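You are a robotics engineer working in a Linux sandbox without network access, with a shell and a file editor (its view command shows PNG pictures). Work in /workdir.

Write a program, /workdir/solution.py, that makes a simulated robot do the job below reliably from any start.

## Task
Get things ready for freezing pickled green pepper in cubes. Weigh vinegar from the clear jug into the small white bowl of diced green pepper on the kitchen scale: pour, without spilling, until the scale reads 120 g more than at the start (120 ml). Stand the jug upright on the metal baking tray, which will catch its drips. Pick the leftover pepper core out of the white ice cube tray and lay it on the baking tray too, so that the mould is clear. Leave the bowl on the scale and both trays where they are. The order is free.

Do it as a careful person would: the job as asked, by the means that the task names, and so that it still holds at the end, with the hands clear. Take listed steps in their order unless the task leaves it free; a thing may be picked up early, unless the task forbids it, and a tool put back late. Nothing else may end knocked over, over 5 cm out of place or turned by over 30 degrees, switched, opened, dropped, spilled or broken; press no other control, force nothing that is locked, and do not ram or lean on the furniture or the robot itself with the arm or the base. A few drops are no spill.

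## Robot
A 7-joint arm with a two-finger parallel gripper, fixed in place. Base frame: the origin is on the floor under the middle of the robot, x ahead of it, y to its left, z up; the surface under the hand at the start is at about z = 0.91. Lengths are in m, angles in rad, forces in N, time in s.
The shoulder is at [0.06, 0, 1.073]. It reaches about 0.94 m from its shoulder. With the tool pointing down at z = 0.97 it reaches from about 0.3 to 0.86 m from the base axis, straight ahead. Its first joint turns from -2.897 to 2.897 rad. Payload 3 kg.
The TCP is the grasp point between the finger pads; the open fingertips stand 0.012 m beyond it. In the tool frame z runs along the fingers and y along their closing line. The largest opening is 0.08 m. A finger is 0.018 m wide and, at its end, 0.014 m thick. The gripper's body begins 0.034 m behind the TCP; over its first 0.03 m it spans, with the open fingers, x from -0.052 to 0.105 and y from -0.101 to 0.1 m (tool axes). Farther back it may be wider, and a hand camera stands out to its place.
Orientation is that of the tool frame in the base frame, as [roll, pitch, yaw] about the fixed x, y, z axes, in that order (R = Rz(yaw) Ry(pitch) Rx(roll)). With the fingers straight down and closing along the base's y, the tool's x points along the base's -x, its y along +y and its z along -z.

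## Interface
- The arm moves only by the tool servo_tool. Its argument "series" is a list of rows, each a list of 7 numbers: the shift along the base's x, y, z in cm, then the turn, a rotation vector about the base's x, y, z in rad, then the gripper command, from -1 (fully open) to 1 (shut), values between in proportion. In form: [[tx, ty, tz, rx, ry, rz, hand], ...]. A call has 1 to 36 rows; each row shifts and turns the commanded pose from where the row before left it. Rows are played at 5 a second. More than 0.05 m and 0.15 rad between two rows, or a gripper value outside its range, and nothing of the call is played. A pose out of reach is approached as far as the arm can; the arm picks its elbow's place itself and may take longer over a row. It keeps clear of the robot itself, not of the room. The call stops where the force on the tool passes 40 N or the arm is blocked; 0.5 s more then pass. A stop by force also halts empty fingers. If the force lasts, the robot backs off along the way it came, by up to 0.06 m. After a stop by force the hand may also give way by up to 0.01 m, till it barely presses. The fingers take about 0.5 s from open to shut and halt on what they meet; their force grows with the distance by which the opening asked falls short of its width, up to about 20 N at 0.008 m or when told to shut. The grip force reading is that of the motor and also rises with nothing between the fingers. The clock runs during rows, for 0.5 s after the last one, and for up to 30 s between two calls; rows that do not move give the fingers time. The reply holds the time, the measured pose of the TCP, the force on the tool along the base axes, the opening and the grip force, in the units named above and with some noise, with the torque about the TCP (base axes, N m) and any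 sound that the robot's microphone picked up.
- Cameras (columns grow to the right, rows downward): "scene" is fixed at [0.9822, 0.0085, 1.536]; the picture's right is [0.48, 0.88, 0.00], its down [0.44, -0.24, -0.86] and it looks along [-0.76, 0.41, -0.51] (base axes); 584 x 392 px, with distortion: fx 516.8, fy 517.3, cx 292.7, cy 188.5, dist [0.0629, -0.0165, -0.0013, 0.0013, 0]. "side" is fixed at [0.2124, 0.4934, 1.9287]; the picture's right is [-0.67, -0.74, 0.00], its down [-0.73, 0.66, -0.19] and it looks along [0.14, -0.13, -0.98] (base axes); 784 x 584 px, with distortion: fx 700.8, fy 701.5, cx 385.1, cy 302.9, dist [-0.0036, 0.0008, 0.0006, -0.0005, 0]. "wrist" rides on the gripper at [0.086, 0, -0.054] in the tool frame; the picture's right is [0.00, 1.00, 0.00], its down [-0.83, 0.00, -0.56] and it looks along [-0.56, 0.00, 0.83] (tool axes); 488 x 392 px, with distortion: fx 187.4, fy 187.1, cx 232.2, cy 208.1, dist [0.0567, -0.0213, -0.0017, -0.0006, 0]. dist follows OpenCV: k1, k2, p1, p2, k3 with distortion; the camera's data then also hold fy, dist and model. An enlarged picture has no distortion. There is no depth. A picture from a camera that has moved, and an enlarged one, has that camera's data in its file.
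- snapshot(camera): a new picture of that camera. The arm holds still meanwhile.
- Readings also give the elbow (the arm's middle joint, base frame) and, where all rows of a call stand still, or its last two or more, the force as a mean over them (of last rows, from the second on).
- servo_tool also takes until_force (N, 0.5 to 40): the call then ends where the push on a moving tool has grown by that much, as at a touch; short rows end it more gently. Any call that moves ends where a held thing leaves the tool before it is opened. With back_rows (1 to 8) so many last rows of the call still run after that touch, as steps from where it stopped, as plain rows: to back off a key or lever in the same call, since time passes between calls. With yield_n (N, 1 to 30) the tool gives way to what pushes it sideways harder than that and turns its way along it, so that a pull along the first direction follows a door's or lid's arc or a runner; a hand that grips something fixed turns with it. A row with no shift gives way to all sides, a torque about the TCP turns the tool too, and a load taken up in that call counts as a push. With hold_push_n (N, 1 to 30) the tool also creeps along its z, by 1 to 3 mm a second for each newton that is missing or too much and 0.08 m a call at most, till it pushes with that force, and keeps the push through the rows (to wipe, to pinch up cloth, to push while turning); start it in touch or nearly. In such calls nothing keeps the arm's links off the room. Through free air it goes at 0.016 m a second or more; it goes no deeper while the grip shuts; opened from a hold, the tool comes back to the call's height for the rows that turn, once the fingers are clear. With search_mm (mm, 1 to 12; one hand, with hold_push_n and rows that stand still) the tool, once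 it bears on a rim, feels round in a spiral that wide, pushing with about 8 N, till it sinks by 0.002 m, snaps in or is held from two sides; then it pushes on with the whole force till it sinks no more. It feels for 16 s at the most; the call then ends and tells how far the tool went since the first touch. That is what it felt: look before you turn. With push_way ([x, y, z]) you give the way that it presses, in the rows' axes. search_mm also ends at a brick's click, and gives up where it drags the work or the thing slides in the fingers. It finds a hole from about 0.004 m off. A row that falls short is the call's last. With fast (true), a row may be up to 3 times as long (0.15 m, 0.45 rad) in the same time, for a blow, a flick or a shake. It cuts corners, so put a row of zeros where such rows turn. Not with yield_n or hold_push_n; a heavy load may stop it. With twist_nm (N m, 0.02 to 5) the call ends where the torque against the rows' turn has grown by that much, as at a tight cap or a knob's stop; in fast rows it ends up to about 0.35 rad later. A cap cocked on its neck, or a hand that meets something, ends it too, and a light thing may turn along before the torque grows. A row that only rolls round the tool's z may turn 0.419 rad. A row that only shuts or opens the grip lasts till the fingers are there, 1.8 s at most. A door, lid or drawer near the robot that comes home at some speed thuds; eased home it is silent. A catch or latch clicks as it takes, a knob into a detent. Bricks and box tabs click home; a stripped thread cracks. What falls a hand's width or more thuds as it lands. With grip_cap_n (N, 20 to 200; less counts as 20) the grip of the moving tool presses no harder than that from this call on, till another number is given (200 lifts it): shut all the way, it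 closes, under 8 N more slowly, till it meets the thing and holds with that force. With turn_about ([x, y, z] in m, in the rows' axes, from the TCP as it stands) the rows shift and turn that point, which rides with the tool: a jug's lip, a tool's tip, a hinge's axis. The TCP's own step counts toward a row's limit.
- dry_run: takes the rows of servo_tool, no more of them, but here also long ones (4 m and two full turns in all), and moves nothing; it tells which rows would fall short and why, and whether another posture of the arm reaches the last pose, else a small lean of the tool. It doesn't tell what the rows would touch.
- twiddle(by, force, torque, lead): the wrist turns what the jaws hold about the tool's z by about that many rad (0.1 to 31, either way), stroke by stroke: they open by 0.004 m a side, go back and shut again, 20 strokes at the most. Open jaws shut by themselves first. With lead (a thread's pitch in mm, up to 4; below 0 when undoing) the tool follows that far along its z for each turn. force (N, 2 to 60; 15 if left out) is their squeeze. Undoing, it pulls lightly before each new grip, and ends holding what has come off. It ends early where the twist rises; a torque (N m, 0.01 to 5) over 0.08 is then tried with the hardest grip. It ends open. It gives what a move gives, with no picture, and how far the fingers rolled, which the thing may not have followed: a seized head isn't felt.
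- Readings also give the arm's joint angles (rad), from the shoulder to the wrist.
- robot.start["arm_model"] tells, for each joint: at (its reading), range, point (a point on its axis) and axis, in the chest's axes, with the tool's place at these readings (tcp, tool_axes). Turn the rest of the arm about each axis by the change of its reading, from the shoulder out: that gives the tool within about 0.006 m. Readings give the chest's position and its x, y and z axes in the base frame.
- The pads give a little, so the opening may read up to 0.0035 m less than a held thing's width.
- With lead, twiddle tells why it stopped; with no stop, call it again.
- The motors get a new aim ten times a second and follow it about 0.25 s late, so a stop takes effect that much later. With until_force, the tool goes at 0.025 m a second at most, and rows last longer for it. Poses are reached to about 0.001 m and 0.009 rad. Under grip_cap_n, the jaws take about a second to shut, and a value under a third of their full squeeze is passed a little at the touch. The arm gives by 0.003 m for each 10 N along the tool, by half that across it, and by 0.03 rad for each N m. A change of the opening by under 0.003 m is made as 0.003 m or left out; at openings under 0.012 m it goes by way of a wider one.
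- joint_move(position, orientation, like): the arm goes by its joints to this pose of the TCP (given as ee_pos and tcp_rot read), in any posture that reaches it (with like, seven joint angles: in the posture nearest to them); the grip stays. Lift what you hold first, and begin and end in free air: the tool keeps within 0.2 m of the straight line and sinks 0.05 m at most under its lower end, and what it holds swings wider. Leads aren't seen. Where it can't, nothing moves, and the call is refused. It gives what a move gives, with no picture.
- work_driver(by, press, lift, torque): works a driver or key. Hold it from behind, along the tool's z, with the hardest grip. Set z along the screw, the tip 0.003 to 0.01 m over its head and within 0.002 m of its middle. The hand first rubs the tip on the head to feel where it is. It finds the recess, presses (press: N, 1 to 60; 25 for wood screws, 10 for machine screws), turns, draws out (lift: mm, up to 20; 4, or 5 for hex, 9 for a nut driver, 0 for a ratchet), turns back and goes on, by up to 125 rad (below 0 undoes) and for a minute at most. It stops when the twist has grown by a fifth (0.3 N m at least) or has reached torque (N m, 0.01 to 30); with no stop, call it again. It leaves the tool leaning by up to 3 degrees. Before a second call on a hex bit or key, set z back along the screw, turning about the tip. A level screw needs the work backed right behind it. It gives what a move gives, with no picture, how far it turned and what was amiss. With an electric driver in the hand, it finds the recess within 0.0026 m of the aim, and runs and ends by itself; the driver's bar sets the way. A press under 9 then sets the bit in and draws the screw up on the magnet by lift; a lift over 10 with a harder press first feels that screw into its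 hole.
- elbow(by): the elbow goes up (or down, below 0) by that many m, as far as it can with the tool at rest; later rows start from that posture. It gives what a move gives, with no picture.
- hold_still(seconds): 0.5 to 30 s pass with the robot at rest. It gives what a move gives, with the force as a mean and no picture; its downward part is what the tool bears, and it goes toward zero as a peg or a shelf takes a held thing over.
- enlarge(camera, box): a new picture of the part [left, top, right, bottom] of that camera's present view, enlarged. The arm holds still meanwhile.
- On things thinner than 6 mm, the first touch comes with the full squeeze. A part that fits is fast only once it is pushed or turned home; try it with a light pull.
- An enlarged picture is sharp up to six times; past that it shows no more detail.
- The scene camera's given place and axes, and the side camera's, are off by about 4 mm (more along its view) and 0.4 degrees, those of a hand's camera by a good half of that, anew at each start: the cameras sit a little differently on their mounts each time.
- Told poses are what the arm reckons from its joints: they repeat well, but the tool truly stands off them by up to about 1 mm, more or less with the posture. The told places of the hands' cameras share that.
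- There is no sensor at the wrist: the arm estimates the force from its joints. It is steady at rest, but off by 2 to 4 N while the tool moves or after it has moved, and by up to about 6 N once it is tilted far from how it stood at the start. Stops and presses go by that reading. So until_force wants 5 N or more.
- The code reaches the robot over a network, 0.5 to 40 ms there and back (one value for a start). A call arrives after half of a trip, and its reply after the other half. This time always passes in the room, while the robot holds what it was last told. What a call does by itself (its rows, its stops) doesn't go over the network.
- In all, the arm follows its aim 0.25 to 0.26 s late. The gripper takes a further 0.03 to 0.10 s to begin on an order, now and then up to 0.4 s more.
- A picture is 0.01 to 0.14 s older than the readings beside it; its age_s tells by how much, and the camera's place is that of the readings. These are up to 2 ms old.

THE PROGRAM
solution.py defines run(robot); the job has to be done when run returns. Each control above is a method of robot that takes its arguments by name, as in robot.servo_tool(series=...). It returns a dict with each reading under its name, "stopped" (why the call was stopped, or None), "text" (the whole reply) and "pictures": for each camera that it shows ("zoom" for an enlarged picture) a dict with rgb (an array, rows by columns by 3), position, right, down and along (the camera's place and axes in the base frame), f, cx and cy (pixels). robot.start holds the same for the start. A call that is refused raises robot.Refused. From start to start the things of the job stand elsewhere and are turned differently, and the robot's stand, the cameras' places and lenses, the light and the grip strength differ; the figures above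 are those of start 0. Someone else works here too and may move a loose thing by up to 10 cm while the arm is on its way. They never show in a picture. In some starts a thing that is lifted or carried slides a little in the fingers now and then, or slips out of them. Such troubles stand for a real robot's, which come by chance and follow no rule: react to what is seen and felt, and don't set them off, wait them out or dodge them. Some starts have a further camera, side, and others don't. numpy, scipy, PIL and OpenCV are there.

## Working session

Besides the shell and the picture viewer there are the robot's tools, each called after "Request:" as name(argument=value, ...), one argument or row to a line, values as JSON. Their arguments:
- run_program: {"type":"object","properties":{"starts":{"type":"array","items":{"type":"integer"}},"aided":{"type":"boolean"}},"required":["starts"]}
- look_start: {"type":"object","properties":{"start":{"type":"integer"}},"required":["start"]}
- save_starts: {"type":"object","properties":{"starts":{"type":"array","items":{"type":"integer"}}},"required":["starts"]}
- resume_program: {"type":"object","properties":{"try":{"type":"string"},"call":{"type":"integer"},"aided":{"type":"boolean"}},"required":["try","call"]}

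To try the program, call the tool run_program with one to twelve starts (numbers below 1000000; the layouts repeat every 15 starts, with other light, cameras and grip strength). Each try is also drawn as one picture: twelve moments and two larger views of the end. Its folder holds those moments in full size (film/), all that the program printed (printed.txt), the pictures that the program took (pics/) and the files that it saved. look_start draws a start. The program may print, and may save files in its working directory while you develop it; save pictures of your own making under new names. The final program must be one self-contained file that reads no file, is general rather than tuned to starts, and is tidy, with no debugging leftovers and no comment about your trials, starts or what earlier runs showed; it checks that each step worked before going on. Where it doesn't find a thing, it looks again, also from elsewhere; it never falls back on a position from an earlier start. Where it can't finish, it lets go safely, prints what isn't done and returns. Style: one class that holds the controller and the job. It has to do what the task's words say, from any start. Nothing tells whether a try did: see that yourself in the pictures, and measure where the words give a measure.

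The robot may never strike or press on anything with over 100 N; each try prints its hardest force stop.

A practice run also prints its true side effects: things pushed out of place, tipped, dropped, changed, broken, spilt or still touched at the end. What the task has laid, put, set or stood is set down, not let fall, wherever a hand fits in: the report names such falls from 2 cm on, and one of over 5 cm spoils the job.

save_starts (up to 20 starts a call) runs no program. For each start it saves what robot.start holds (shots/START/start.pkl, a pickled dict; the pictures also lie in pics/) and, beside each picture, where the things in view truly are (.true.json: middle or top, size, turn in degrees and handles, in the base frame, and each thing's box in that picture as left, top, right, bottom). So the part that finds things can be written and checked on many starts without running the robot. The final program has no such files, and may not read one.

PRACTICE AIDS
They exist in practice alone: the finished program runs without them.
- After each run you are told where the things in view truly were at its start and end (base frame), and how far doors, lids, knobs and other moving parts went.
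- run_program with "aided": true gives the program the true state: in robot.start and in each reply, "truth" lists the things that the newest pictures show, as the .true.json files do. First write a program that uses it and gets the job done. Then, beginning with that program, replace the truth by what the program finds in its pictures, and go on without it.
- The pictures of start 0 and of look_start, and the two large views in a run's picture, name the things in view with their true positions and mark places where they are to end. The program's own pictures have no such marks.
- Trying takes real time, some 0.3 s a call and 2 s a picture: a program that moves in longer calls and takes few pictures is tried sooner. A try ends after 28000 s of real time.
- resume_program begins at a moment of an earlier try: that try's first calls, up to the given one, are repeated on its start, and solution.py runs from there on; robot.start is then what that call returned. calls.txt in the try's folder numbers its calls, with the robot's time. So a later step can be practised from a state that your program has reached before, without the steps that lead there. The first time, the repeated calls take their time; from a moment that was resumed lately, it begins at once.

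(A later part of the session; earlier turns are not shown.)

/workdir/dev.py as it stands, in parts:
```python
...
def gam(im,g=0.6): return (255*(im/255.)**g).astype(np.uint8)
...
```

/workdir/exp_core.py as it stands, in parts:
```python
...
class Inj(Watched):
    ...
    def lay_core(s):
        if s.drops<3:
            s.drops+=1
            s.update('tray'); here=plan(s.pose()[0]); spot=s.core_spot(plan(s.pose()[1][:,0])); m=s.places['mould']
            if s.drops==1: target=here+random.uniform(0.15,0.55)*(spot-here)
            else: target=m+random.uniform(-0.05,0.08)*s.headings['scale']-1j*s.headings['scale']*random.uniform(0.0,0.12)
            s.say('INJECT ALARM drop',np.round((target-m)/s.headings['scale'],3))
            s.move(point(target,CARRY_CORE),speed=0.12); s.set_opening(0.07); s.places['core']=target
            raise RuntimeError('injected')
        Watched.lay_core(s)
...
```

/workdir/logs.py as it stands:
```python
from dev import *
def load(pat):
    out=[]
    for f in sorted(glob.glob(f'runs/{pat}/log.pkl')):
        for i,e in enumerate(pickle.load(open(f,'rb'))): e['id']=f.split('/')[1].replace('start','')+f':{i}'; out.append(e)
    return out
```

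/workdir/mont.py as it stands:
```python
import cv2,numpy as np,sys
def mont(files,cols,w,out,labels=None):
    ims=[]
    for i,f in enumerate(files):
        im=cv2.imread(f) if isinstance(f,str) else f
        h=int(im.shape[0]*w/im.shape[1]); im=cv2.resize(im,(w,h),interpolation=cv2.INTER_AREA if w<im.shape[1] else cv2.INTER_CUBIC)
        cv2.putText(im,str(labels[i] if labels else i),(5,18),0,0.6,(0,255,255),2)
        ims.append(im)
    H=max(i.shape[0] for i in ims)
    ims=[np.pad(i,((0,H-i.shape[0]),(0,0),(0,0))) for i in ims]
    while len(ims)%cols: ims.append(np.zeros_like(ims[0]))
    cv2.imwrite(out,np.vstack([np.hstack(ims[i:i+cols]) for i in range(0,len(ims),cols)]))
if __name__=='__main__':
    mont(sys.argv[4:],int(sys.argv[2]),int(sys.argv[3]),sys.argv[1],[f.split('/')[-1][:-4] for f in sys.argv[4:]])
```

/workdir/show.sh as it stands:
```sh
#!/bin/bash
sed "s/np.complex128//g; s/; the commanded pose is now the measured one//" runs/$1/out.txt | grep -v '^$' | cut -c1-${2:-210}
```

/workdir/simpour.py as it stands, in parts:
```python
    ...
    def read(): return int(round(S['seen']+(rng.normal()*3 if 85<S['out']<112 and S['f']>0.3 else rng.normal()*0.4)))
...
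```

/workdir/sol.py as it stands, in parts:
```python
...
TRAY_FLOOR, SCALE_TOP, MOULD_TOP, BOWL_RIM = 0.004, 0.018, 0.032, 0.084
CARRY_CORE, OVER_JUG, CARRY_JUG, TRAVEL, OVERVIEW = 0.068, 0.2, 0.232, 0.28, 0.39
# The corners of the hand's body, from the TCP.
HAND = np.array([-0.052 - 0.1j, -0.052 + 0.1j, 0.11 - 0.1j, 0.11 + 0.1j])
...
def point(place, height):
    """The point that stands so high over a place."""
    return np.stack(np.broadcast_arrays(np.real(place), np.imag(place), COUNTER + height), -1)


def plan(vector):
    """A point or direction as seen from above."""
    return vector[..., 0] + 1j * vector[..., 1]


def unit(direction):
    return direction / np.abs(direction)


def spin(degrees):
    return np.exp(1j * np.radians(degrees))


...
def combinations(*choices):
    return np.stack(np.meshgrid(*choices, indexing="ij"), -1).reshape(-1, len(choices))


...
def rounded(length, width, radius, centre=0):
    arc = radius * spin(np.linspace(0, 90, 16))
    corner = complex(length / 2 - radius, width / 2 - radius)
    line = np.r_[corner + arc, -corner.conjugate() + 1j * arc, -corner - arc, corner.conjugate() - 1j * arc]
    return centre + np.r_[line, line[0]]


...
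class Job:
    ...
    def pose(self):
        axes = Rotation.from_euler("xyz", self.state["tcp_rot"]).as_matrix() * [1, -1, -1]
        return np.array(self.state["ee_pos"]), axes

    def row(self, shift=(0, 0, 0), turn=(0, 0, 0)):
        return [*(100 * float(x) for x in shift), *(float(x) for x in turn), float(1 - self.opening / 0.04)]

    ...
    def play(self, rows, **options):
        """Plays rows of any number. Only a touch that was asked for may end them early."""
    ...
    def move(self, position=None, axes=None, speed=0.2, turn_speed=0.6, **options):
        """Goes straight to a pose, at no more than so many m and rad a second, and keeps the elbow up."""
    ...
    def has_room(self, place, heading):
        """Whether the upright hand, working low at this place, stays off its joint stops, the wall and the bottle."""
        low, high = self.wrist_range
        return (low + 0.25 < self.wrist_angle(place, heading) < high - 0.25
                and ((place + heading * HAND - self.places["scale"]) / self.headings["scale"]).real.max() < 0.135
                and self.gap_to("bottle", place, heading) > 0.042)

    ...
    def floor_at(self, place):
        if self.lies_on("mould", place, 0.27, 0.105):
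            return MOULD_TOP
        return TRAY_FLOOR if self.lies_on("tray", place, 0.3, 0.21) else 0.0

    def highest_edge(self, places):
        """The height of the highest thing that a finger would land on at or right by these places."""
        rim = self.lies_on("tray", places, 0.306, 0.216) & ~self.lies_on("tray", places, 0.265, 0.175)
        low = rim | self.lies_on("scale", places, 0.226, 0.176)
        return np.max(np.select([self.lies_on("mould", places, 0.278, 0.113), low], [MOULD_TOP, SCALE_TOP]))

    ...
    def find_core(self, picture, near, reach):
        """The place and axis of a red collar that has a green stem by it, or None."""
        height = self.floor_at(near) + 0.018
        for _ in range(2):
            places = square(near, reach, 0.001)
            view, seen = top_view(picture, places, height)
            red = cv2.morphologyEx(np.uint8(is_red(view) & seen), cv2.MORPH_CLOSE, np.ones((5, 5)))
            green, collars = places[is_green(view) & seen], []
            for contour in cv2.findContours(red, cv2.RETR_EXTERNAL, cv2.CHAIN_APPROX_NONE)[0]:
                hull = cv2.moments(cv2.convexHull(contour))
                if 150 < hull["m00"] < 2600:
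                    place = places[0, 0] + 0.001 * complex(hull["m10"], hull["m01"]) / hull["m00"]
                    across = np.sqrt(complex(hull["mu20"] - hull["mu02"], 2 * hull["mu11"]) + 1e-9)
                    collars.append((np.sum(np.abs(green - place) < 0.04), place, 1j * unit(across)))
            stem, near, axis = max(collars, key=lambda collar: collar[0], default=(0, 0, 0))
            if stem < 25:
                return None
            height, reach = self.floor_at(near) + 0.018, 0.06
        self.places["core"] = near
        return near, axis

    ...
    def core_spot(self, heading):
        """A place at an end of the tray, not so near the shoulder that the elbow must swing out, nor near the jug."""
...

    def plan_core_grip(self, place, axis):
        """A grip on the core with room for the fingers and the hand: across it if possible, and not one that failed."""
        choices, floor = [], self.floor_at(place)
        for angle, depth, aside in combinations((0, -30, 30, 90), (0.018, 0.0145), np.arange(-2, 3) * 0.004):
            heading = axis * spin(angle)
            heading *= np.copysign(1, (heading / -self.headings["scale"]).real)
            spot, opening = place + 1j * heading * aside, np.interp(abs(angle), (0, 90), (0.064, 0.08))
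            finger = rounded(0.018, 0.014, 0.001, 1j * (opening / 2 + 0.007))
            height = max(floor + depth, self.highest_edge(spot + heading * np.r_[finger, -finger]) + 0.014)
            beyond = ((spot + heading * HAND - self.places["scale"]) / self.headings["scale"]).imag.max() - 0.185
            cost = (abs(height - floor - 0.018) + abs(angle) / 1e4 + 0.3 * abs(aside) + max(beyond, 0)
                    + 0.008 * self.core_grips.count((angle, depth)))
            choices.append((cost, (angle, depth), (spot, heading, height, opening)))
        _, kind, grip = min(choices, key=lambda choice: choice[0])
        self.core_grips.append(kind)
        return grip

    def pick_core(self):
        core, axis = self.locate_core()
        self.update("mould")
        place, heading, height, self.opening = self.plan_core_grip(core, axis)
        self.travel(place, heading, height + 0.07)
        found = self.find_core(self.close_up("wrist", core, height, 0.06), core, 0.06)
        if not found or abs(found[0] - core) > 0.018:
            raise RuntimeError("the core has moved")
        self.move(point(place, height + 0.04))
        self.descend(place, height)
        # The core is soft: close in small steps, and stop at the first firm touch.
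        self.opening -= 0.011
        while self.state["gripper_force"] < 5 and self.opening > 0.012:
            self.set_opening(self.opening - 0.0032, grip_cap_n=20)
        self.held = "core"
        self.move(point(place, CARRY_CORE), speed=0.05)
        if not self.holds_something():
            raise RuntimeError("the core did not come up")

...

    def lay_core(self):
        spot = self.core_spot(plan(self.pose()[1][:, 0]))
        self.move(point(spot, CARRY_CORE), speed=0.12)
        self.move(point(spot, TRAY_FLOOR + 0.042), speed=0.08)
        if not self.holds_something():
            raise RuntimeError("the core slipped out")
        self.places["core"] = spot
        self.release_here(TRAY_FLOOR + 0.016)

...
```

View /workdir/v/m.png

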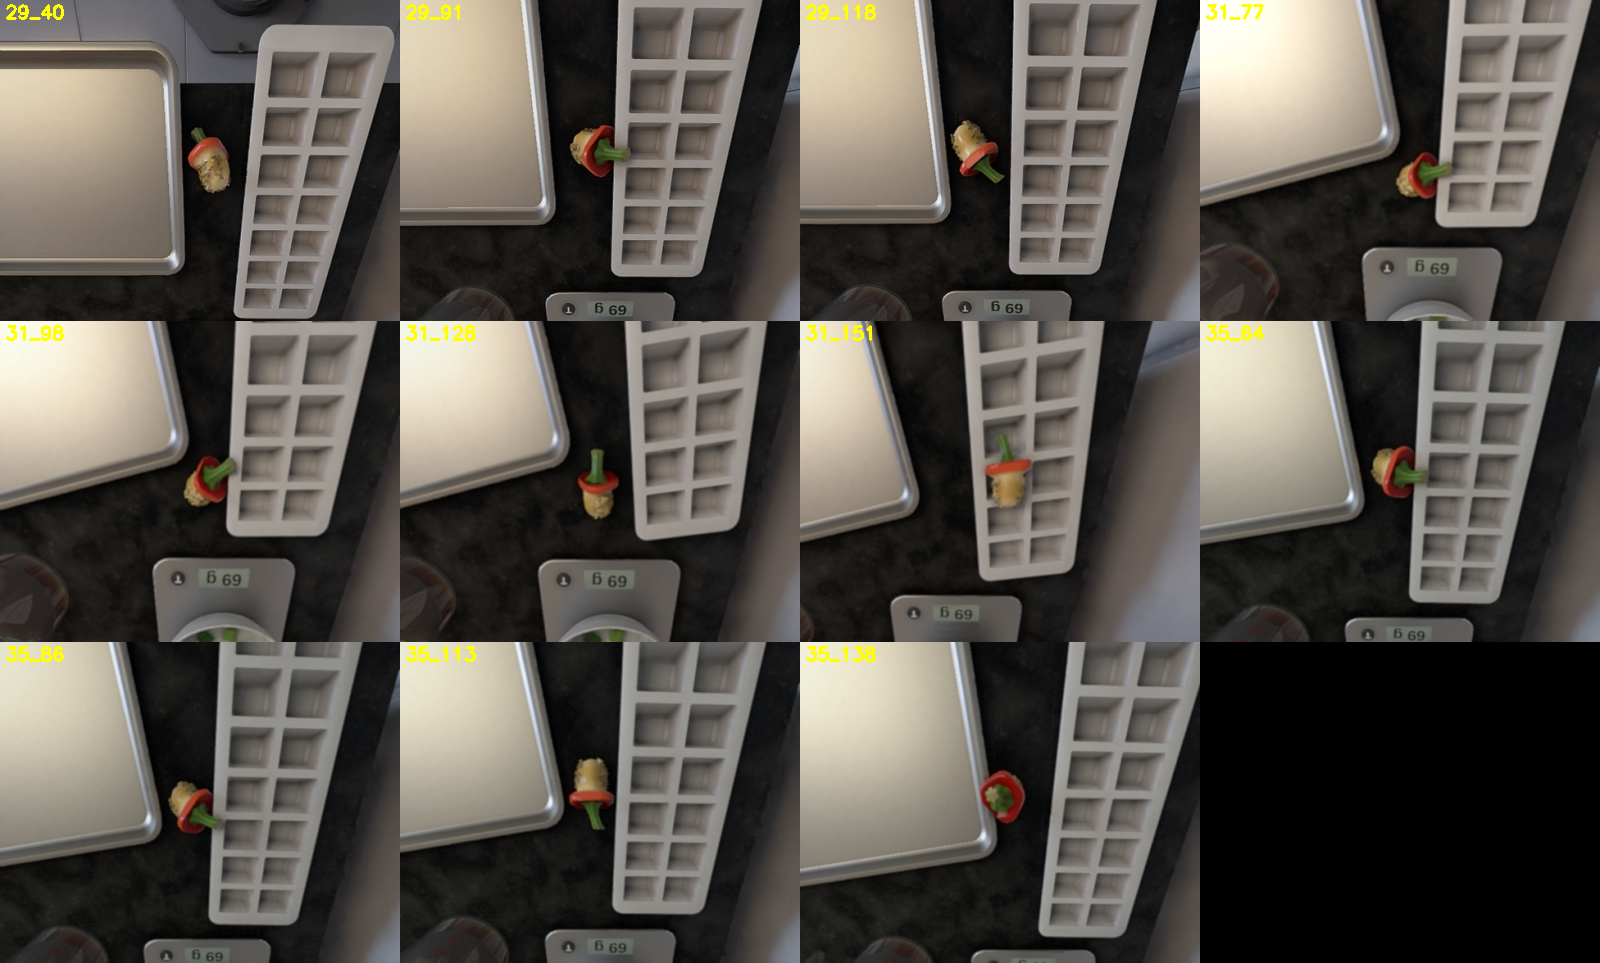

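```bash
cd /workdir && python3 - <<'E'
s=open('sol.py').read()
a=s.index('    def plan_core_grip('); b=s.index('    def pick_core(')
s=s[:a]+'''    def plan_core_grip(self, core, axis):
        """A grip on the core with room for the fingers and the hand: across it if possible, and not one that failed."""
        choices, floor, facing = [], self.floor_at(core), self.headings["scale"]
        shifts = np.linspace(-0.008, 0.008, 5)
        for angle, depth, ahead, aside in combinations(np.arange(0, 360, 30), (0.018, 0.0145), shifts, shifts):
            heading, skew, shift = axis * spin(angle), spin(angle).imag ** 2, complex(ahead, aside)
            place, opening, kind = core + heading * shift, 0.064 + 0.016 * skew, (angle % 180, depth)
            finger = rounded(0.018, 0.014, 0.001, 1j * (opening / 2 + 0.007))
            height = max(floor + depth, self.highest_edge(place + heading * np.r_[finger, -finger]) + 0.014)
            past_scale = max(((place + heading * HAND - self.places["scale"]) / facing).imag.max() - 0.205, 0)
            cramped = past_scale + 0.004 * (heading / facing).real + (not self.has_room(place, heading))
            unsure = abs(height - floor - 0.018) + 0.01 * skew + 0.3 * abs(shift) + 0.008 * self.core_grips.count(kind)
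            choices.append((cramped + unsure, kind, (place, heading, height, opening)))
        _, kind, grip = min(choices, key=lambda choice: choice[0])
        self.core_grips.append(kind)
        return grip

'''+s[b:]
open('sol.py','w').write(s)
E
cat sol.py aid.py exp_core.py > solution.py
```

```text
(no output)
```

Request:
run_program(
  starts=[29,31,35,36,37],
  aided=true,
)

```text
start 29: the program ran to its end; ended at 115 s after 108 calls; force stops 0; side effects: none; picture: runs/047_start29/film.png
truly, at the start (base frame, m): measuring jug middle [0.277, 0.71, 0.982], turned 80.0 degrees; small white bowl middle [0.09, 0.778, 0.961], turned -180.0 degrees; tray top [0.3, 0.458, 0.914], turned -180.0 degrees; red pepper core middle [0.012, 0.469, 0.958], turned -95.0 degrees; baking tray middle [0.3, 0.458, 0.919], turned -180.0 degrees
truly, at the end (base frame, m): measuring jug middle [0.277, 0.71, 0.982], turned 80.0 degrees; small white bowl middle [0.09, 0.778, 0.961], turned -180.0 degrees; tray top [0.306, 0.456, 0.914], turned 180.0 degrees; red pepper core middle [0.218, 0.453, 0.931], turned -1.0 degrees; baking tray middle [0.306, 0.456, 0.919], turned 180.0 degrees; kitchen scale tare button middle [0.145, 0.672, 0.929], slid to -0.0 (shut 0.0, open 0.002); ice cube tray middle [0.025, 0.478, 0.926], turned -93.0 degrees; green pepper chunk middle [0.111, 0.755, 0.935], turned -49.0 degrees; green pepper chunk middle [0.079, 0.749, 0.935], turned -104.0 degrees; green pepper chunk middle [0.12, 0.784, 0.935], turned 8.0 degrees; kitchen scale middle [0.09, 0.758, 0.919], turned 0.0 degrees; green pepper chunk middle [0.061, 0.772, 0.935], turned -163.0 degrees; green pepper chunk middle [0.099, 0.808, 0.935],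 turned 68.0 degrees; dish soap flip lid middle [0.45, 0.858, 1.129], turned to -0.0 degrees (shut 0.0, open 150.0)
truly, parts that move: kitchen scale tare button slides from 0 (shut) to 2 (open) mm: -0 at the start, -0 to -0 on the way, -0 at the end; top sink unit drawer slides from 0 (shut) to 475 (open) mm: 0 at the start, 0 to 0 on the way, 0 at the end; dish soap flip lid turns from 0 (shut) to 150 (open) degrees: -0 at the start, -0 to -0 on the way, -0 at the end
[13 16s]  grip ((0.0), (0.018)) aside 0 h 0.05 floor 0.032
[25 28s] INJECT ALARM drop (-0.016-0.061j)
[34 36s]  grip ((90.0), (0.018)) aside 4 h 0.018 floor 0.0
  MOVED ice cube tray 50 [0.03, 0.478, 0.926] [0.025, 0.478, 0.926]
[51 55s] INJECT ALARM drop (0.025-0.052j)
[64 67s]  grip ((150.0), (0.018)) aside 8 h 0.018 floor 0.0
[78 82s] INJECT ALARM drop (0.002-0.117j)
[87 91s]  grip ((60.0), (0.018)) aside 0 h 0.018 floor 0.0
RESULT Error: None [((0.0), (0.018)), ((90.0), (0.018)), ((150.0), (0.

start 31: the program ran to its end; ended at 180 s after 189 calls; force stops 0; side effects: ice tray was pushed out of place; picture: runs/047_start31/film.png
truly, at the start (base frame, m): measuring jug middle [0.552, 0.332, 0.982], turned -43.0 degrees; small white bowl middle [0.421, 0.577, 0.961], turned 135.0 degrees; tray top [0.356, 0.222, 0.914], turned -32.0 degrees; red pepper core middle [0.147, 0.414, 0.958], turned -140.0 degrees; dish soap flip lid middle [0.732, 0.379, 1.129], turned to -0.0 degrees (shut 0.0, open 150.0); baking tray middle [0.356, 0.222, 0.919], turned -32.0 degrees; dish soap middle [0.733, 0.379, 1.016], turned -45.0 degrees; kitchen scale tare button middle [0.385, 0.463, 0.929], slid to -0.0 (shut 0.0, open 0.002)
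truly, at the end (base frame, m): measuring jug middle [0.552, 0.332, 0.982], turned -43.0 degrees; small white bowl middle [0.429, 0.583, 0.961], turned 136.0 degrees; tray top [0.357, 0.222, 0.914], turned -32.0 degrees; red pepper core middle [0.282, 0.265, 0.931], turned 60.0 degrees; baking tray middle [0.357, 0.222, 0.919], turned -32.0 degrees; ice cube tray middle [0.238, 0.403, 0.926], turned -122.0 degrees; kitchen scale tare button middle [0.398, 0.471, 0.929], slid to -0.0 (shut 0.0, open 0.002); green pepper chunk middle [0.427, 0.551, 0.935], turned -93.0 degrees; green pepper chunk middle [0.4, 0.569, 0.935], turned -148.0 degrees; green pepper chunk middle [0.454, 0.566, 0.935], turned -36.0 degrees; kitchen scale middle [0.418, 0.571, 0.919], turned -44.0 degrees; green pepper chunk middle [0.403, 0.599, 0.935], turned 152.0 degrees; green pepper chunk middle [0.456, 0.598, 0.935], turned 24.0 degrees; dish soap flip lid middle [0.732, 0.379, 1.129], turned to -0.0 degrees (shut 0.0, open 150.0)
truly, parts that move: dish soap flip lid turns from 0 (shut) to 150 (open) degrees: -0 at the start, -0 to -0 on the way, -0 at the end; kitchen scale tare button slides from 0 (shut) to 2 (open) mm: -0 at the start, -0 to -0 on the way, -0 at the end
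[12 14s]  grip ((0.0), (0.018)) aside 0 h 0.05 floor 0.032
[25 27s] INJECT ALARM drop (-0.013-0.017j)
[35 35s]  grip ((30.0), (0.018)) aside 0 h 0.05 floor 0.032
[48 48s] INJECT ALARM drop (0.068-0.088j)
  MOVED ice cube tray 49 [0.168, 0.406, 0.926] [0.23, 0.393, 0.926]
[57 56s]  grip ((150.0), (0.018)) aside 0 h 0.05 floor 0.032
[60 60s] TROUBLE RuntimeError('the core has moved') pick_core ['clear_mould', 'f', 'pick_core']
[67 65s]  grip ((0.0), (0.0145)) aside 0 h 0.0465 floor 0.032
[70 68s] TROUBLE RuntimeError('the core has moved') pick_core ['clear_mould', 'f', 'pick_core']
[78 74s]  grip ((150.0), (0.0145)) aside 0 h 0.0465 floor 0.032
[81 77s] TROUBLE RuntimeError('the core has moved') pick_core ['clear_mould', 'f', 'pick_core']
[88 82s]  grip ((30.0), (0.0145)) aside 0 h 0.0465 floor 0.032
[91 86s] TROUBLE RuntimeError('the core has moved') pick_core ['clear_mould', 'f', 'pick_core']
[99 92s]  grip ((0.0), (0.018)) aside 0 h 0.05 floor 0.032
[102 95s] TROUBLE RuntimeError('the core has moved') pick_core ['clear_mould', 'f', 'pick_core']
[109 99s]  grip ((120.0), (0.018)) aside 0 h 0.05 floor 0.032
[132 123s] TROUBLE RuntimeError('the core did not come up') pick_core ['clear_mould', 'f', 'pick_core']
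[140 130s]  grip ((60.0), (0.018)) aside 0 h 0.05 floor 0.032
  MOVED kitchen scale tare button 146 [0.385, 0.463, 0.929] [0.389, 0.466, 0.929]
[156 147s] INJECT ALARM drop (0.033-0.027j)
[167 157s]  grip ((150.0), (0.018)) aside 0 h 0.05 floor 0.032
RESULT Error: None [((0.0), (0.018)), ((30.0), (0.018)), ((150.0), (0.

start 35: the program ran to its end; ended at 127 s after 120 calls; force stops 0; side effects: none; picture: runs/047_start35/film.png
truly, at the start (base frame, m): measuring jug middle [0.51, 0.377, 0.982], turned -69.0 degrees; small white bowl middle [0.436, 0.591, 0.961], turned 135.0 degrees; tray top [0.348, 0.206, 0.914], turned 144.0 degrees; red pepper core middle [0.162, 0.428, 0.958], turned -140.0 degrees; ice cube tray middle [0.181, 0.421, 0.926], turned -135.0 degrees; kitchen scale tare button middle [0.4, 0.477, 0.929], slid to -0.0 (shut 0.0, open 0.002); green pepper chunk middle [0.407, 0.578, 0.935], turned -149.0 degrees; green pepper chunk middle [0.434, 0.56, 0.935], turned -94.0 degrees; green pepper chunk middle [0.41, 0.607, 0.935], turned 152.0 degrees; kitchen scale middle [0.421, 0.577, 0.919], turned -45.0 degrees; green pepper chunk middle [0.461, 0.574, 0.935], turned -37.0 degrees
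truly, at the end (base frame, m): measuring jug middle [0.51, 0.377, 0.982], turned -69.0 degrees; small white bowl middle [0.436, 0.591, 0.961], turned 135.0 degrees; tray top [0.348, 0.206, 0.914], turned 144.0 degrees; red pepper core middle [0.279, 0.262, 0.931], turned 9.0 degrees; baking tray middle [0.348, 0.206, 0.919], turned 144.0 degrees; kitchen scale tare button middle [0.4, 0.477, 0.929], slid to -0.0 (shut 0.0, open 0.002); ice cube tray middle [0.173, 0.429, 0.926], turned -138.0 degrees; green pepper chunk middle [0.434, 0.56, 0.935], turned -94.0 degrees; green pepper chunk middle [0.407, 0.578, 0.935], turned -149.0 degrees; kitchen scale middle [0.421, 0.577, 0.919], turned -45.0 degrees; green pepper chunk middle [0.461, 0.574, 0.935], turned -37.0 degrees; green pepper chunk middle [0.41, 0.607, 0.935], turned 152.0 degrees; green pepper chunk middle [0.463, 0.606, 0.935], turned 23.0 degrees; dish soap flip lid middle [0.746, 0.393, 1.129], turned to -0.0 degrees (shut 0.0, open 150.0)
truly, parts that move: kitchen scale tare button slides from 0 (shut) to 2 (open) mm: -0 at the start, -0 to -0 on the way, -0 at the end; dish soap flip lid turns from 0 (shut) to 150 (open) degrees: -0 at the start, -0 to -0 on the way, -0 at the end
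[11 14s]  grip ((0.0), (0.018)) aside 0 h 0.05 floor 0.032
[24 27s] INJECT ALARM drop (-0.028-0.072j)
[34 36s]  grip ((90.0), (0.018)) aside 4 h 0.018 floor 0.0
  MOVED ice cube tray 52 [0.181, 0.421, 0.926] [0.177, 0.424, 0.926]
[53 56s] INJECT ALARM drop (-0.025-0.117j)
[65 68s]  grip ((30.0), (0.018)) aside 0 h 0.018 floor 0.0
  MOVED ice cube tray 78 [0.176, 0.425, 0.926] [0.173, 0.429, 0.926]
[79 84s] INJECT ALARM drop (0.005-0.055j)
[93 96s]  grip ((120.0), (0.018)) aside 0 h 0.018 floor 0.0
RESULT Error: None [((0.0), (0.018)), ((90.0), (0.018)), ((30.0), (0.0

start 36: the program ran to its end; ended at 105 s after 104 calls; force stops 0; side effects: none; picture: runs/047_start36/film.png
truly, at the start (base frame, m): measuring jug middle [0.556, 0.308, 0.982], turned 138.0 degrees; small white bowl middle [0.374, 0.6, 0.961], turned 135.0 degrees; tray top [0.328, 0.195, 0.914], turned 133.0 degrees; red pepper core middle [0.1, 0.437, 0.958], turned -140.0 degrees; ice cube tray middle [0.12, 0.43, 0.926], turned -135.0 degrees; kitchen scale tare button middle [0.338, 0.486, 0.929], slid to -0.0 (shut 0.0, open 0.002); baking tray middle [0.328, 0.195, 0.919], turned 133.0 degrees; green pepper chunk middle [0.372, 0.569, 0.935], turned -94.0 degrees; green pepper chunk middle [0.345, 0.587, 0.935], turned -149.0 degrees; kitchen scale middle [0.36, 0.586, 0.919], turned -45.0 degrees; green pepper chunk middle [0.399, 0.583, 0.935], turned -37.0 degrees; green pepper chunk middle [0.349, 0.617, 0.935], turned 152.0 degrees; green pepper chunk middle [0.401, 0.615, 0.935], turned 23.0 degrees
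truly, at the end (base frame, m): measuring jug middle [0.556, 0.308, 0.982], turned 138.0 degrees; small white bowl middle [0.374, 0.6, 0.961], turned 135.0 degrees; tray top [0.328, 0.195, 0.914], turned 133.0 degrees; red pepper core middle [0.277, 0.265, 0.931], turned -134.0 degrees; baking tray middle [0.328, 0.195, 0.919], turned 133.0 degrees; kitchen scale tare button middle [0.338, 0.486, 0.929], slid to -0.0 (shut 0.0, open 0.002); ice cube tray middle [0.131, 0.421, 0.926], turned -135.0 degrees; green pepper chunk middle [0.372, 0.569, 0.935], turned -94.0 degrees; green pepper chunk middle [0.345, 0.587, 0.935], turned -149.0 degrees; dish soap flip lid middle [0.685, 0.402, 1.129], turned to -0.0 degrees (shut 0.0, open 150.0); green pepper chunk middle [0.399, 0.583, 0.935], turned -37.0 degrees; kitchen scale middle [0.36, 0.586, 0.919], turned -45.0 degrees; green pepper chunk middle [0.349, 0.617, 0.935], turned 152.0 degrees; green pepper chunk middle [0.401, 0.615, 0.935], turned 23.0 degrees; dish soap middle [0.685, 0.402, 1.016], turned -45.0 degrees
truly, parts that move: kitchen scale tare button slides from 0 (shut) to 2 (open) mm: -0 at the start, -0 to -0 on the way, -0 at the end; dish soap flip lid turns from 0 (shut) to 150 (open) degrees: -0 at the start, -0 to -0 on the way, -0 at the end; top sink unit drawer slides from 0 (shut) to 475 (open) mm: 0 at the start, 0 to 0 on the way, 0 at the end
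[11 13s]  grip ((0.0), (0.018)) aside 0 h 0.05 floor 0.032
[24 26s] INJECT ALARM drop (-0.011-0.03j)
[34 35s]  grip ((30.0), (0.018)) aside 0 h 0.05 floor 0.032
[49 49s] INJECT ALARM drop (-0.038-0.03j)
[60 59s]  grip ((150.0), (0.018)) aside 0 h 0.05 floor 0.032
  MOVED ice cube tray 72 [0.127, 0.423, 0.926] [0.131, 0.422, 0.926]
[74 73s] INJECT ALARM drop (0.069-0.029j)
[84 83s]  grip ((0.0), (0.0145)) aside 0 h 0.0465 floor 0.032
RESULT Error: None [((0.0), (0.018)), ((30.0), (0.018)), ((150.0), (0.

start 37: the program ran to its end; ended at 109 s after 99 calls; force stops 0; side effects: none; picture: runs/047_start37/film.png
truly, at the start (base frame, m): measuring jug middle [0.547, 0.401, 0.982], turned 86.0 degrees; small white bowl middle [0.429, 0.646, 0.961], turned 135.0 degrees; tray top [0.351, 0.272, 0.914], turned 135.0 degrees; red pepper core middle [0.155, 0.483, 0.958], turned -140.0 degrees; dish soap flip lid middle [0.739, 0.448, 1.129], turned to -0.0 degrees (shut 0.0, open 150.0); baking tray middle [0.351, 0.272, 0.919], turned 135.0 degrees; dish soap middle [0.74, 0.448, 1.016], turned -45.0 degrees
truly, at the end (base frame, m): measuring jug middle [0.547, 0.401, 0.982], turned 86.0 degrees; small white bowl middle [0.429, 0.646, 0.961], turned 135.0 degrees; tray top [0.351, 0.272, 0.914], turned 135.0 degrees; red pepper core middle [0.288, 0.334, 0.931], turned -105.0 degrees; baking tray middle [0.351, 0.272, 0.919], turned 135.0 degrees; kitchen scale tare button middle [0.392, 0.532, 0.929], slid to -0.0 (shut 0.0, open 0.002); ice cube tray middle [0.175, 0.476, 0.926], turned -135.0 degrees; green pepper chunk middle [0.427, 0.615, 0.935], turned -94.0 degrees; green pepper chunk middle [0.4, 0.633, 0.935], turned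 -149.0 degrees; green pepper chunk middle [0.454, 0.629, 0.935], turned -37.0 degrees; kitchen scale middle [0.414, 0.632, 0.919], turned -45.0 degrees; green pepper chunk middle [0.403, 0.663, 0.935], turned 152.0 degrees; green pepper chunk middle [0.456, 0.661, 0.935], turned 23.0 degrees; dish soap flip lid middle [0.739, 0.448, 1.129], turned to -0.0 degrees (shut 0.0, open 150.0)
truly, parts that move: dish soap flip lid turns from 0 (shut) to 150 (open) degrees: -0 at the start, -0 to -0 on the way, -0 at the end; kitchen scale tare button slides from 0 (shut) to 2 (open) mm: -0 at the start, -0 to -0 on the way, -0 at the end; freezer door turns from 0 (shut) to 112 (open) degrees: 0 at the start, 0 to 0 on the way, 0 at the end
[12 14s]  grip ((0.0), (0.018)) aside 0 h 0.05 floor 0.032
[24 27s] INJECT ALARM drop (-0.017-0.089j)
[33 34s]  grip ((60.0), (0.018)) aside 0 h 0.018 floor 0.0
[44 48s] INJECT ALARM drop (0.039-0.021j)
[56 60s]  grip ((150.0), (0.018)) aside 0 h 0.05 floor 0.032
[70 76s] INJECT ALARM drop (-0.005-0.089j)
[79 83s]  grip ((60.0), (0.0145)) aside 0 h 0.0145 floor 0.0
RESULT Error: None [((0.0), (0.018)), ((60.0), (0.018)), ((150.0), (0.
```

```bash
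cd /workdir && ./show.sh 047_start31 200 | sed -n '/\[48 /,/\[156 /p' | grep -v 'match tray' | grep -v let_go | cut -c1-170 | head -60; python3 - <<'E'
import os,sys
sys.path.insert(0,'/workdir'); os.chdir('/workdir')
from logs import *
fs=[]
for r,ns in (('047_start31',range(30,150)),):
    for e in load(r):
        if e['kind']=='core' and e['n'] in ns and len(fs)<8:
            f=f"v/{r[-2:]}_{e['n']}.png"; cv2.imwrite(f,gam(e['pics'][0]['rgb'],0.8)[...,::-1]); fs.append(f)
os.system('python3 mont.py v/m.png 4 400 '+' '.join(fs))
E
```

```text
[48 48s] INJECT ALARM drop (0.068-0.088j)
  MOVED ice cube tray 49 [0.168, 0.406, 0.926] [0.23, 0.393, 0.926]
[50 51s] TROUBLE RuntimeError('injected') lay_core ['clear_mould', 'lay_core']
[54 55s] pick_core p [0.2847, 0.3938, 1.1896] w 0.0699 g 0.1 F [-1.5, 0.2, 0.7]
[56 56s]  core ((15-5j), -6) ([0.278, 0.415, 0.948], 57.0, 113) True
[57 56s]  match mould 0.12 [(0.65, 7, 1), (0.65, 7, 1), (0.49, 29, 1)]
[57 56s]  grip (np.float64(150.0), np.float64(0.018)) aside 0 h 0.05 floor 0.032
[60 60s]  core None ([0.278, 0.415, 0.948], 57.0, 113) False
[60 60s] TROUBLE RuntimeError('the core has moved') pick_core ['clear_mould', 'f', 'pick_core']
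[64 63s] pick_core p [0.2916, 0.4252, 1.19] w 0.067 g 0.0 F [-0.7, -0.2, 0.8]
[66 65s]  core ((10-5j), -4) ([0.278, 0.415, 0.948], 57.0, 113) True
[67 65s]  match mould 0.12 [(0.64, 7, 1), (0.64, 7, 1), (0.46, 29, 1)]
[67 65s]  grip (np.float64(0.0), np.float64(0.0145)) aside 0 h 0.0465 floor 0.032
[70 68s]  core None ([0.278, 0.415, 0.948], 57.0, 113) False
[70 68s] TROUBLE RuntimeError('the core has moved') pick_core ['clear_mould', 'f', 'pick_core']
[74 71s] pick_core p [0.2884, 0.4212, 1.1908] w 0.0651 g 0.1 F [-1.0, -0.9, -0.6]
[77 74s]  core ((9-5j), -3) ([0.278, 0.415, 0.948], 57.0, 113) True
[78 74s]  match mould 0.12 [(0.64, 7, 1), (0.64, 7, 1), (0.47, 41, 0)]
[78 74s]  grip (np.float64(150.0), np.float64(0.0145)) aside 0 h 0.0465 floor 0.032
[81 77s]  core None ([0.278, 0.415, 0.948], 57.0, 113) False
[81 77s] TROUBLE RuntimeError('the core has moved') pick_core ['clear_mould', 'f', 'pick_core']
[85 80s] pick_core p [0.2875, 0.4205, 1.1903] w 0.0673 g 0.0 F [-0.9, 0.0, -0.3]
[87 82s]  core ((10-5j), -3) ([0.278, 0.415, 0.948], 57.0, 113) True
[88 82s]  match mould 0.12 [(0.64, 7, 1), (0.64, 7, 1), (0.47, 41, 0)]
[88 82s]  grip (np.float64(30.0), np.float64(0.0145)) aside 0 h 0.0465 floor 0.032
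[91 86s]  core None ([0.278, 0.415, 0.948], 57.0, 113) False
[91 86s] TROUBLE RuntimeError('the core has moved') pick_core ['clear_mould', 'f', 'pick_core']
[96 89s] pick_core p [0.2878, 0.4208, 1.1904] w 0.0673 g 0.0 F [-0.9, -0.4, 0.4]
[98 92s]  core ((10-5j), -3) ([0.278, 0.415, 0.948], 57.0, 113) True
[99 92s]  match mould 0.12 [(0.64, 7, 1), (0.64, 7, 1), (0.46, 41, 0)]
[99 92s]  grip (np.float64(0.0), np.float64(0.018)) aside 0 h 0.05 floor 0.032
[102 95s]  core None ([0.278, 0.415, 0.948], 57.0, 113) False
[102 95s] TROUBLE RuntimeError('the core has moved') pick_core ['clear_mould', 'f', 'pick_core']
[106 98s] pick_core p [0.2884, 0.4213, 1.19] w 0.0651 g 0.1 F [-1.1, -0.8, 0.5]
[108 99s]  core ((10-6j), -3) ([0.278, 0.415, 0.948], 57.0, 113) True
[109 99s]  match mould 0.12 [(0.63, 7, 1), (0.63, 7, 1), (0.46, 41, 0)]
[109 99s]  grip (np.float64(120.0), np.float64(0.018)) aside 0 h 0.05 floor 0.032
[112 103s]  core ((3+0j), 9) ([0.278, 0.415, 0.948], 57.0, 113) True
[132 123s] TROUBLE RuntimeError('the core did not come up') pick_core ['clear_mould', 'f', 'pick_core']
[136 127s] pick_core p [0.2884, 0.421, 1.1896] w 0.0451 g 0.0 F [-1.2, 0.5, -0.5]
[139 130s]  core ((10-6j), -4) ([0.269, 0.423, 0.949], 61.0, 105) True
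[140 130s]  match mould 0.12 [(0.66, 6, 0), (0.66, 6, 0), (0.49, 30, -1)]
[140 130s]  grip (np.float64(60.0), np.float64(0.018)) aside 0 h 0.05 floor 0.032
[143 135s]  core ((5-5j), -15) ([0.269, 0.423, 0.949], 61.0, 105) True
  MOVED kitchen scale tare button 146 [0.385, 0.463, 0.929] [0.389, 0.466, 0.929]
```

View /workdir/v/m.png

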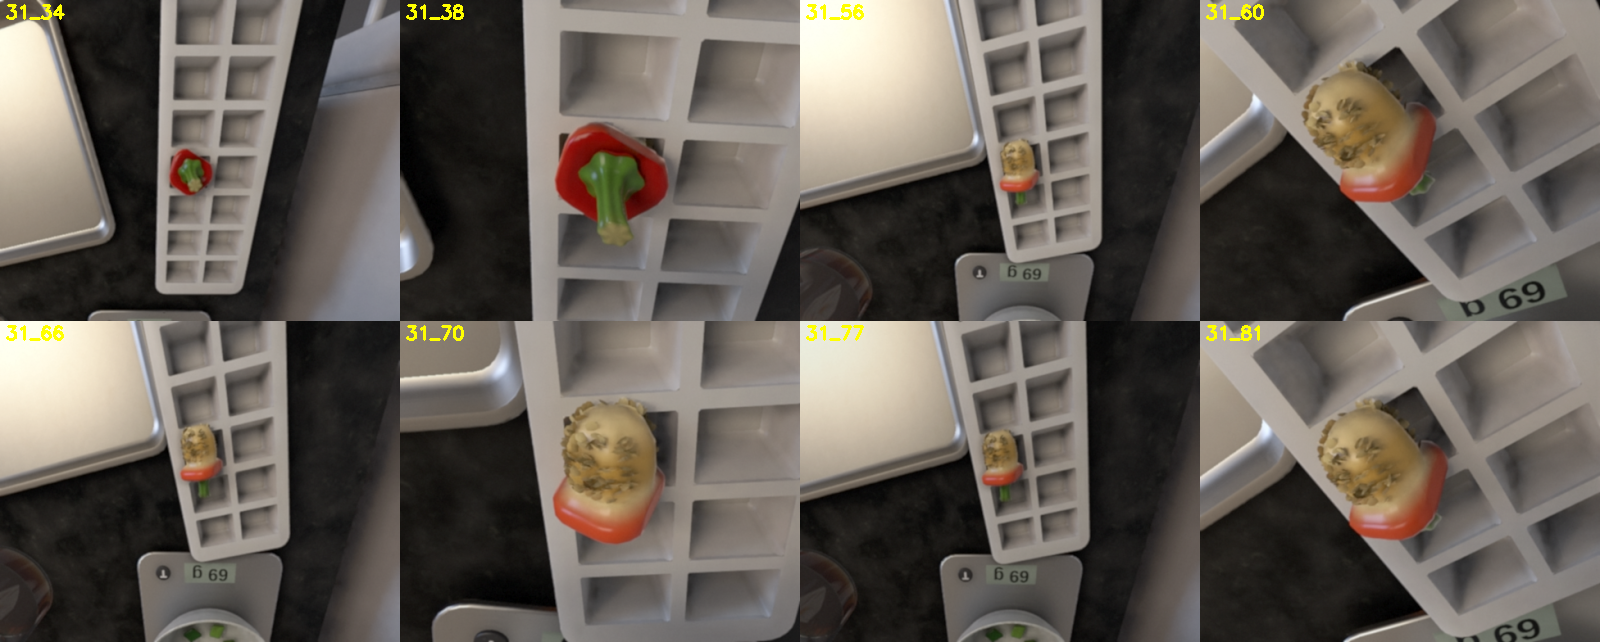

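```bash
cd /workdir && python3 - <<'E'
s=open('sol.py').read()
def rep(a,b,n=1):
    global s
    assert s.count(a)==n,(a,s.count(a))
    s=s.replace(a,b)
rep('''CARRY_CORE, OVER_JUG, CARRY_JUG, TRAVEL, OVERVIEW = 0.068, 0.2, 0.232, 0.28, 0.39''','''CARRY_CORE, OVER_MOULD, OVER_JUG, CARRY_JUG, TRAVEL, OVERVIEW = 0.06, 0.084, 0.2, 0.232, 0.28, 0.39''')
rep('''        """The place and axis of a red collar that has a green stem by it, or None."""''','''        """The place and axis of a red collar that has a green stem by it or lies where it is expected, or None."""''')
rep('''                    collars.append((np.sum(np.abs(green - place) < 0.04), place, 1j * unit(across)))
            stem, near, axis = max(collars, key=lambda collar: collar[0], default=(0, 0, 0))
            if stem < 25:
''','''                    expected = abs(place - near) < 0.025 or self.floor_at(place) == MOULD_TOP
                    collars.append((np.sum(np.abs(green - place) < 0.04) + 25 * expected, place, 1j * unit(across)))
            evidence, near, axis = max(collars, key=lambda collar: collar[0], default=(0, 0, 0))
            if evidence < 25:
''')
rep('''        self.move(point(place, CARRY_CORE), speed=0.05)
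''','''        self.move(point(place, self.carrying_height(place)), speed=0.05)
''')
rep('''    def lay_core(self):
        spot = self.core_spot(plan(self.pose()[1][:, 0]))
        self.move(point(spot, CARRY_CORE), speed=0.12)
        self.move(point(spot, TRAY_FLOOR + 0.042), speed=0.08)
''','''    def carrying_height(self, places):
        """High over the mould, so that the core does not catch in it, and low elsewhere."""
        local = (places - self.places["mould"]) / self.headings["mould"]
        outside = np.maximum(abs(local.real) - 0.135, abs(local.imag) - 0.052)
        return np.interp(outside, (0.01, 0.045), (OVER_MOULD, CARRY_CORE))

    def lay_core(self):
        position, axes = self.pose()
        spot = self.core_spot(plan(axes[:, 0]))
        way = np.linspace(plan(position), spot, int(abs(spot - plan(position)) / 0.022) + 2)[1:]
        path = [position, *point(way, self.carrying_height(way)), point(spot, TRAY_FLOOR + 0.044)]
        self.play([self.row(shift) for shift in np.diff(path, axis=0)])
''')
open('sol.py','w').write(s)
s=open('exp_core.py').read()
rep("s.move(point(target,CARRY_CORE),speed=0.12);","way=np.linspace(here,target,8)[1:]; s.play([s.row(d) for d in np.diff([s.pose()[0],*point(way,s.carrying_height(way))],axis=0)]);")
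rep("s.drops<3","s.drops<2")
open('exp_core.py','w').write(s)
E
cat sol.py aid.py exp_core.py > solution.py
```

```text
(no output)
```

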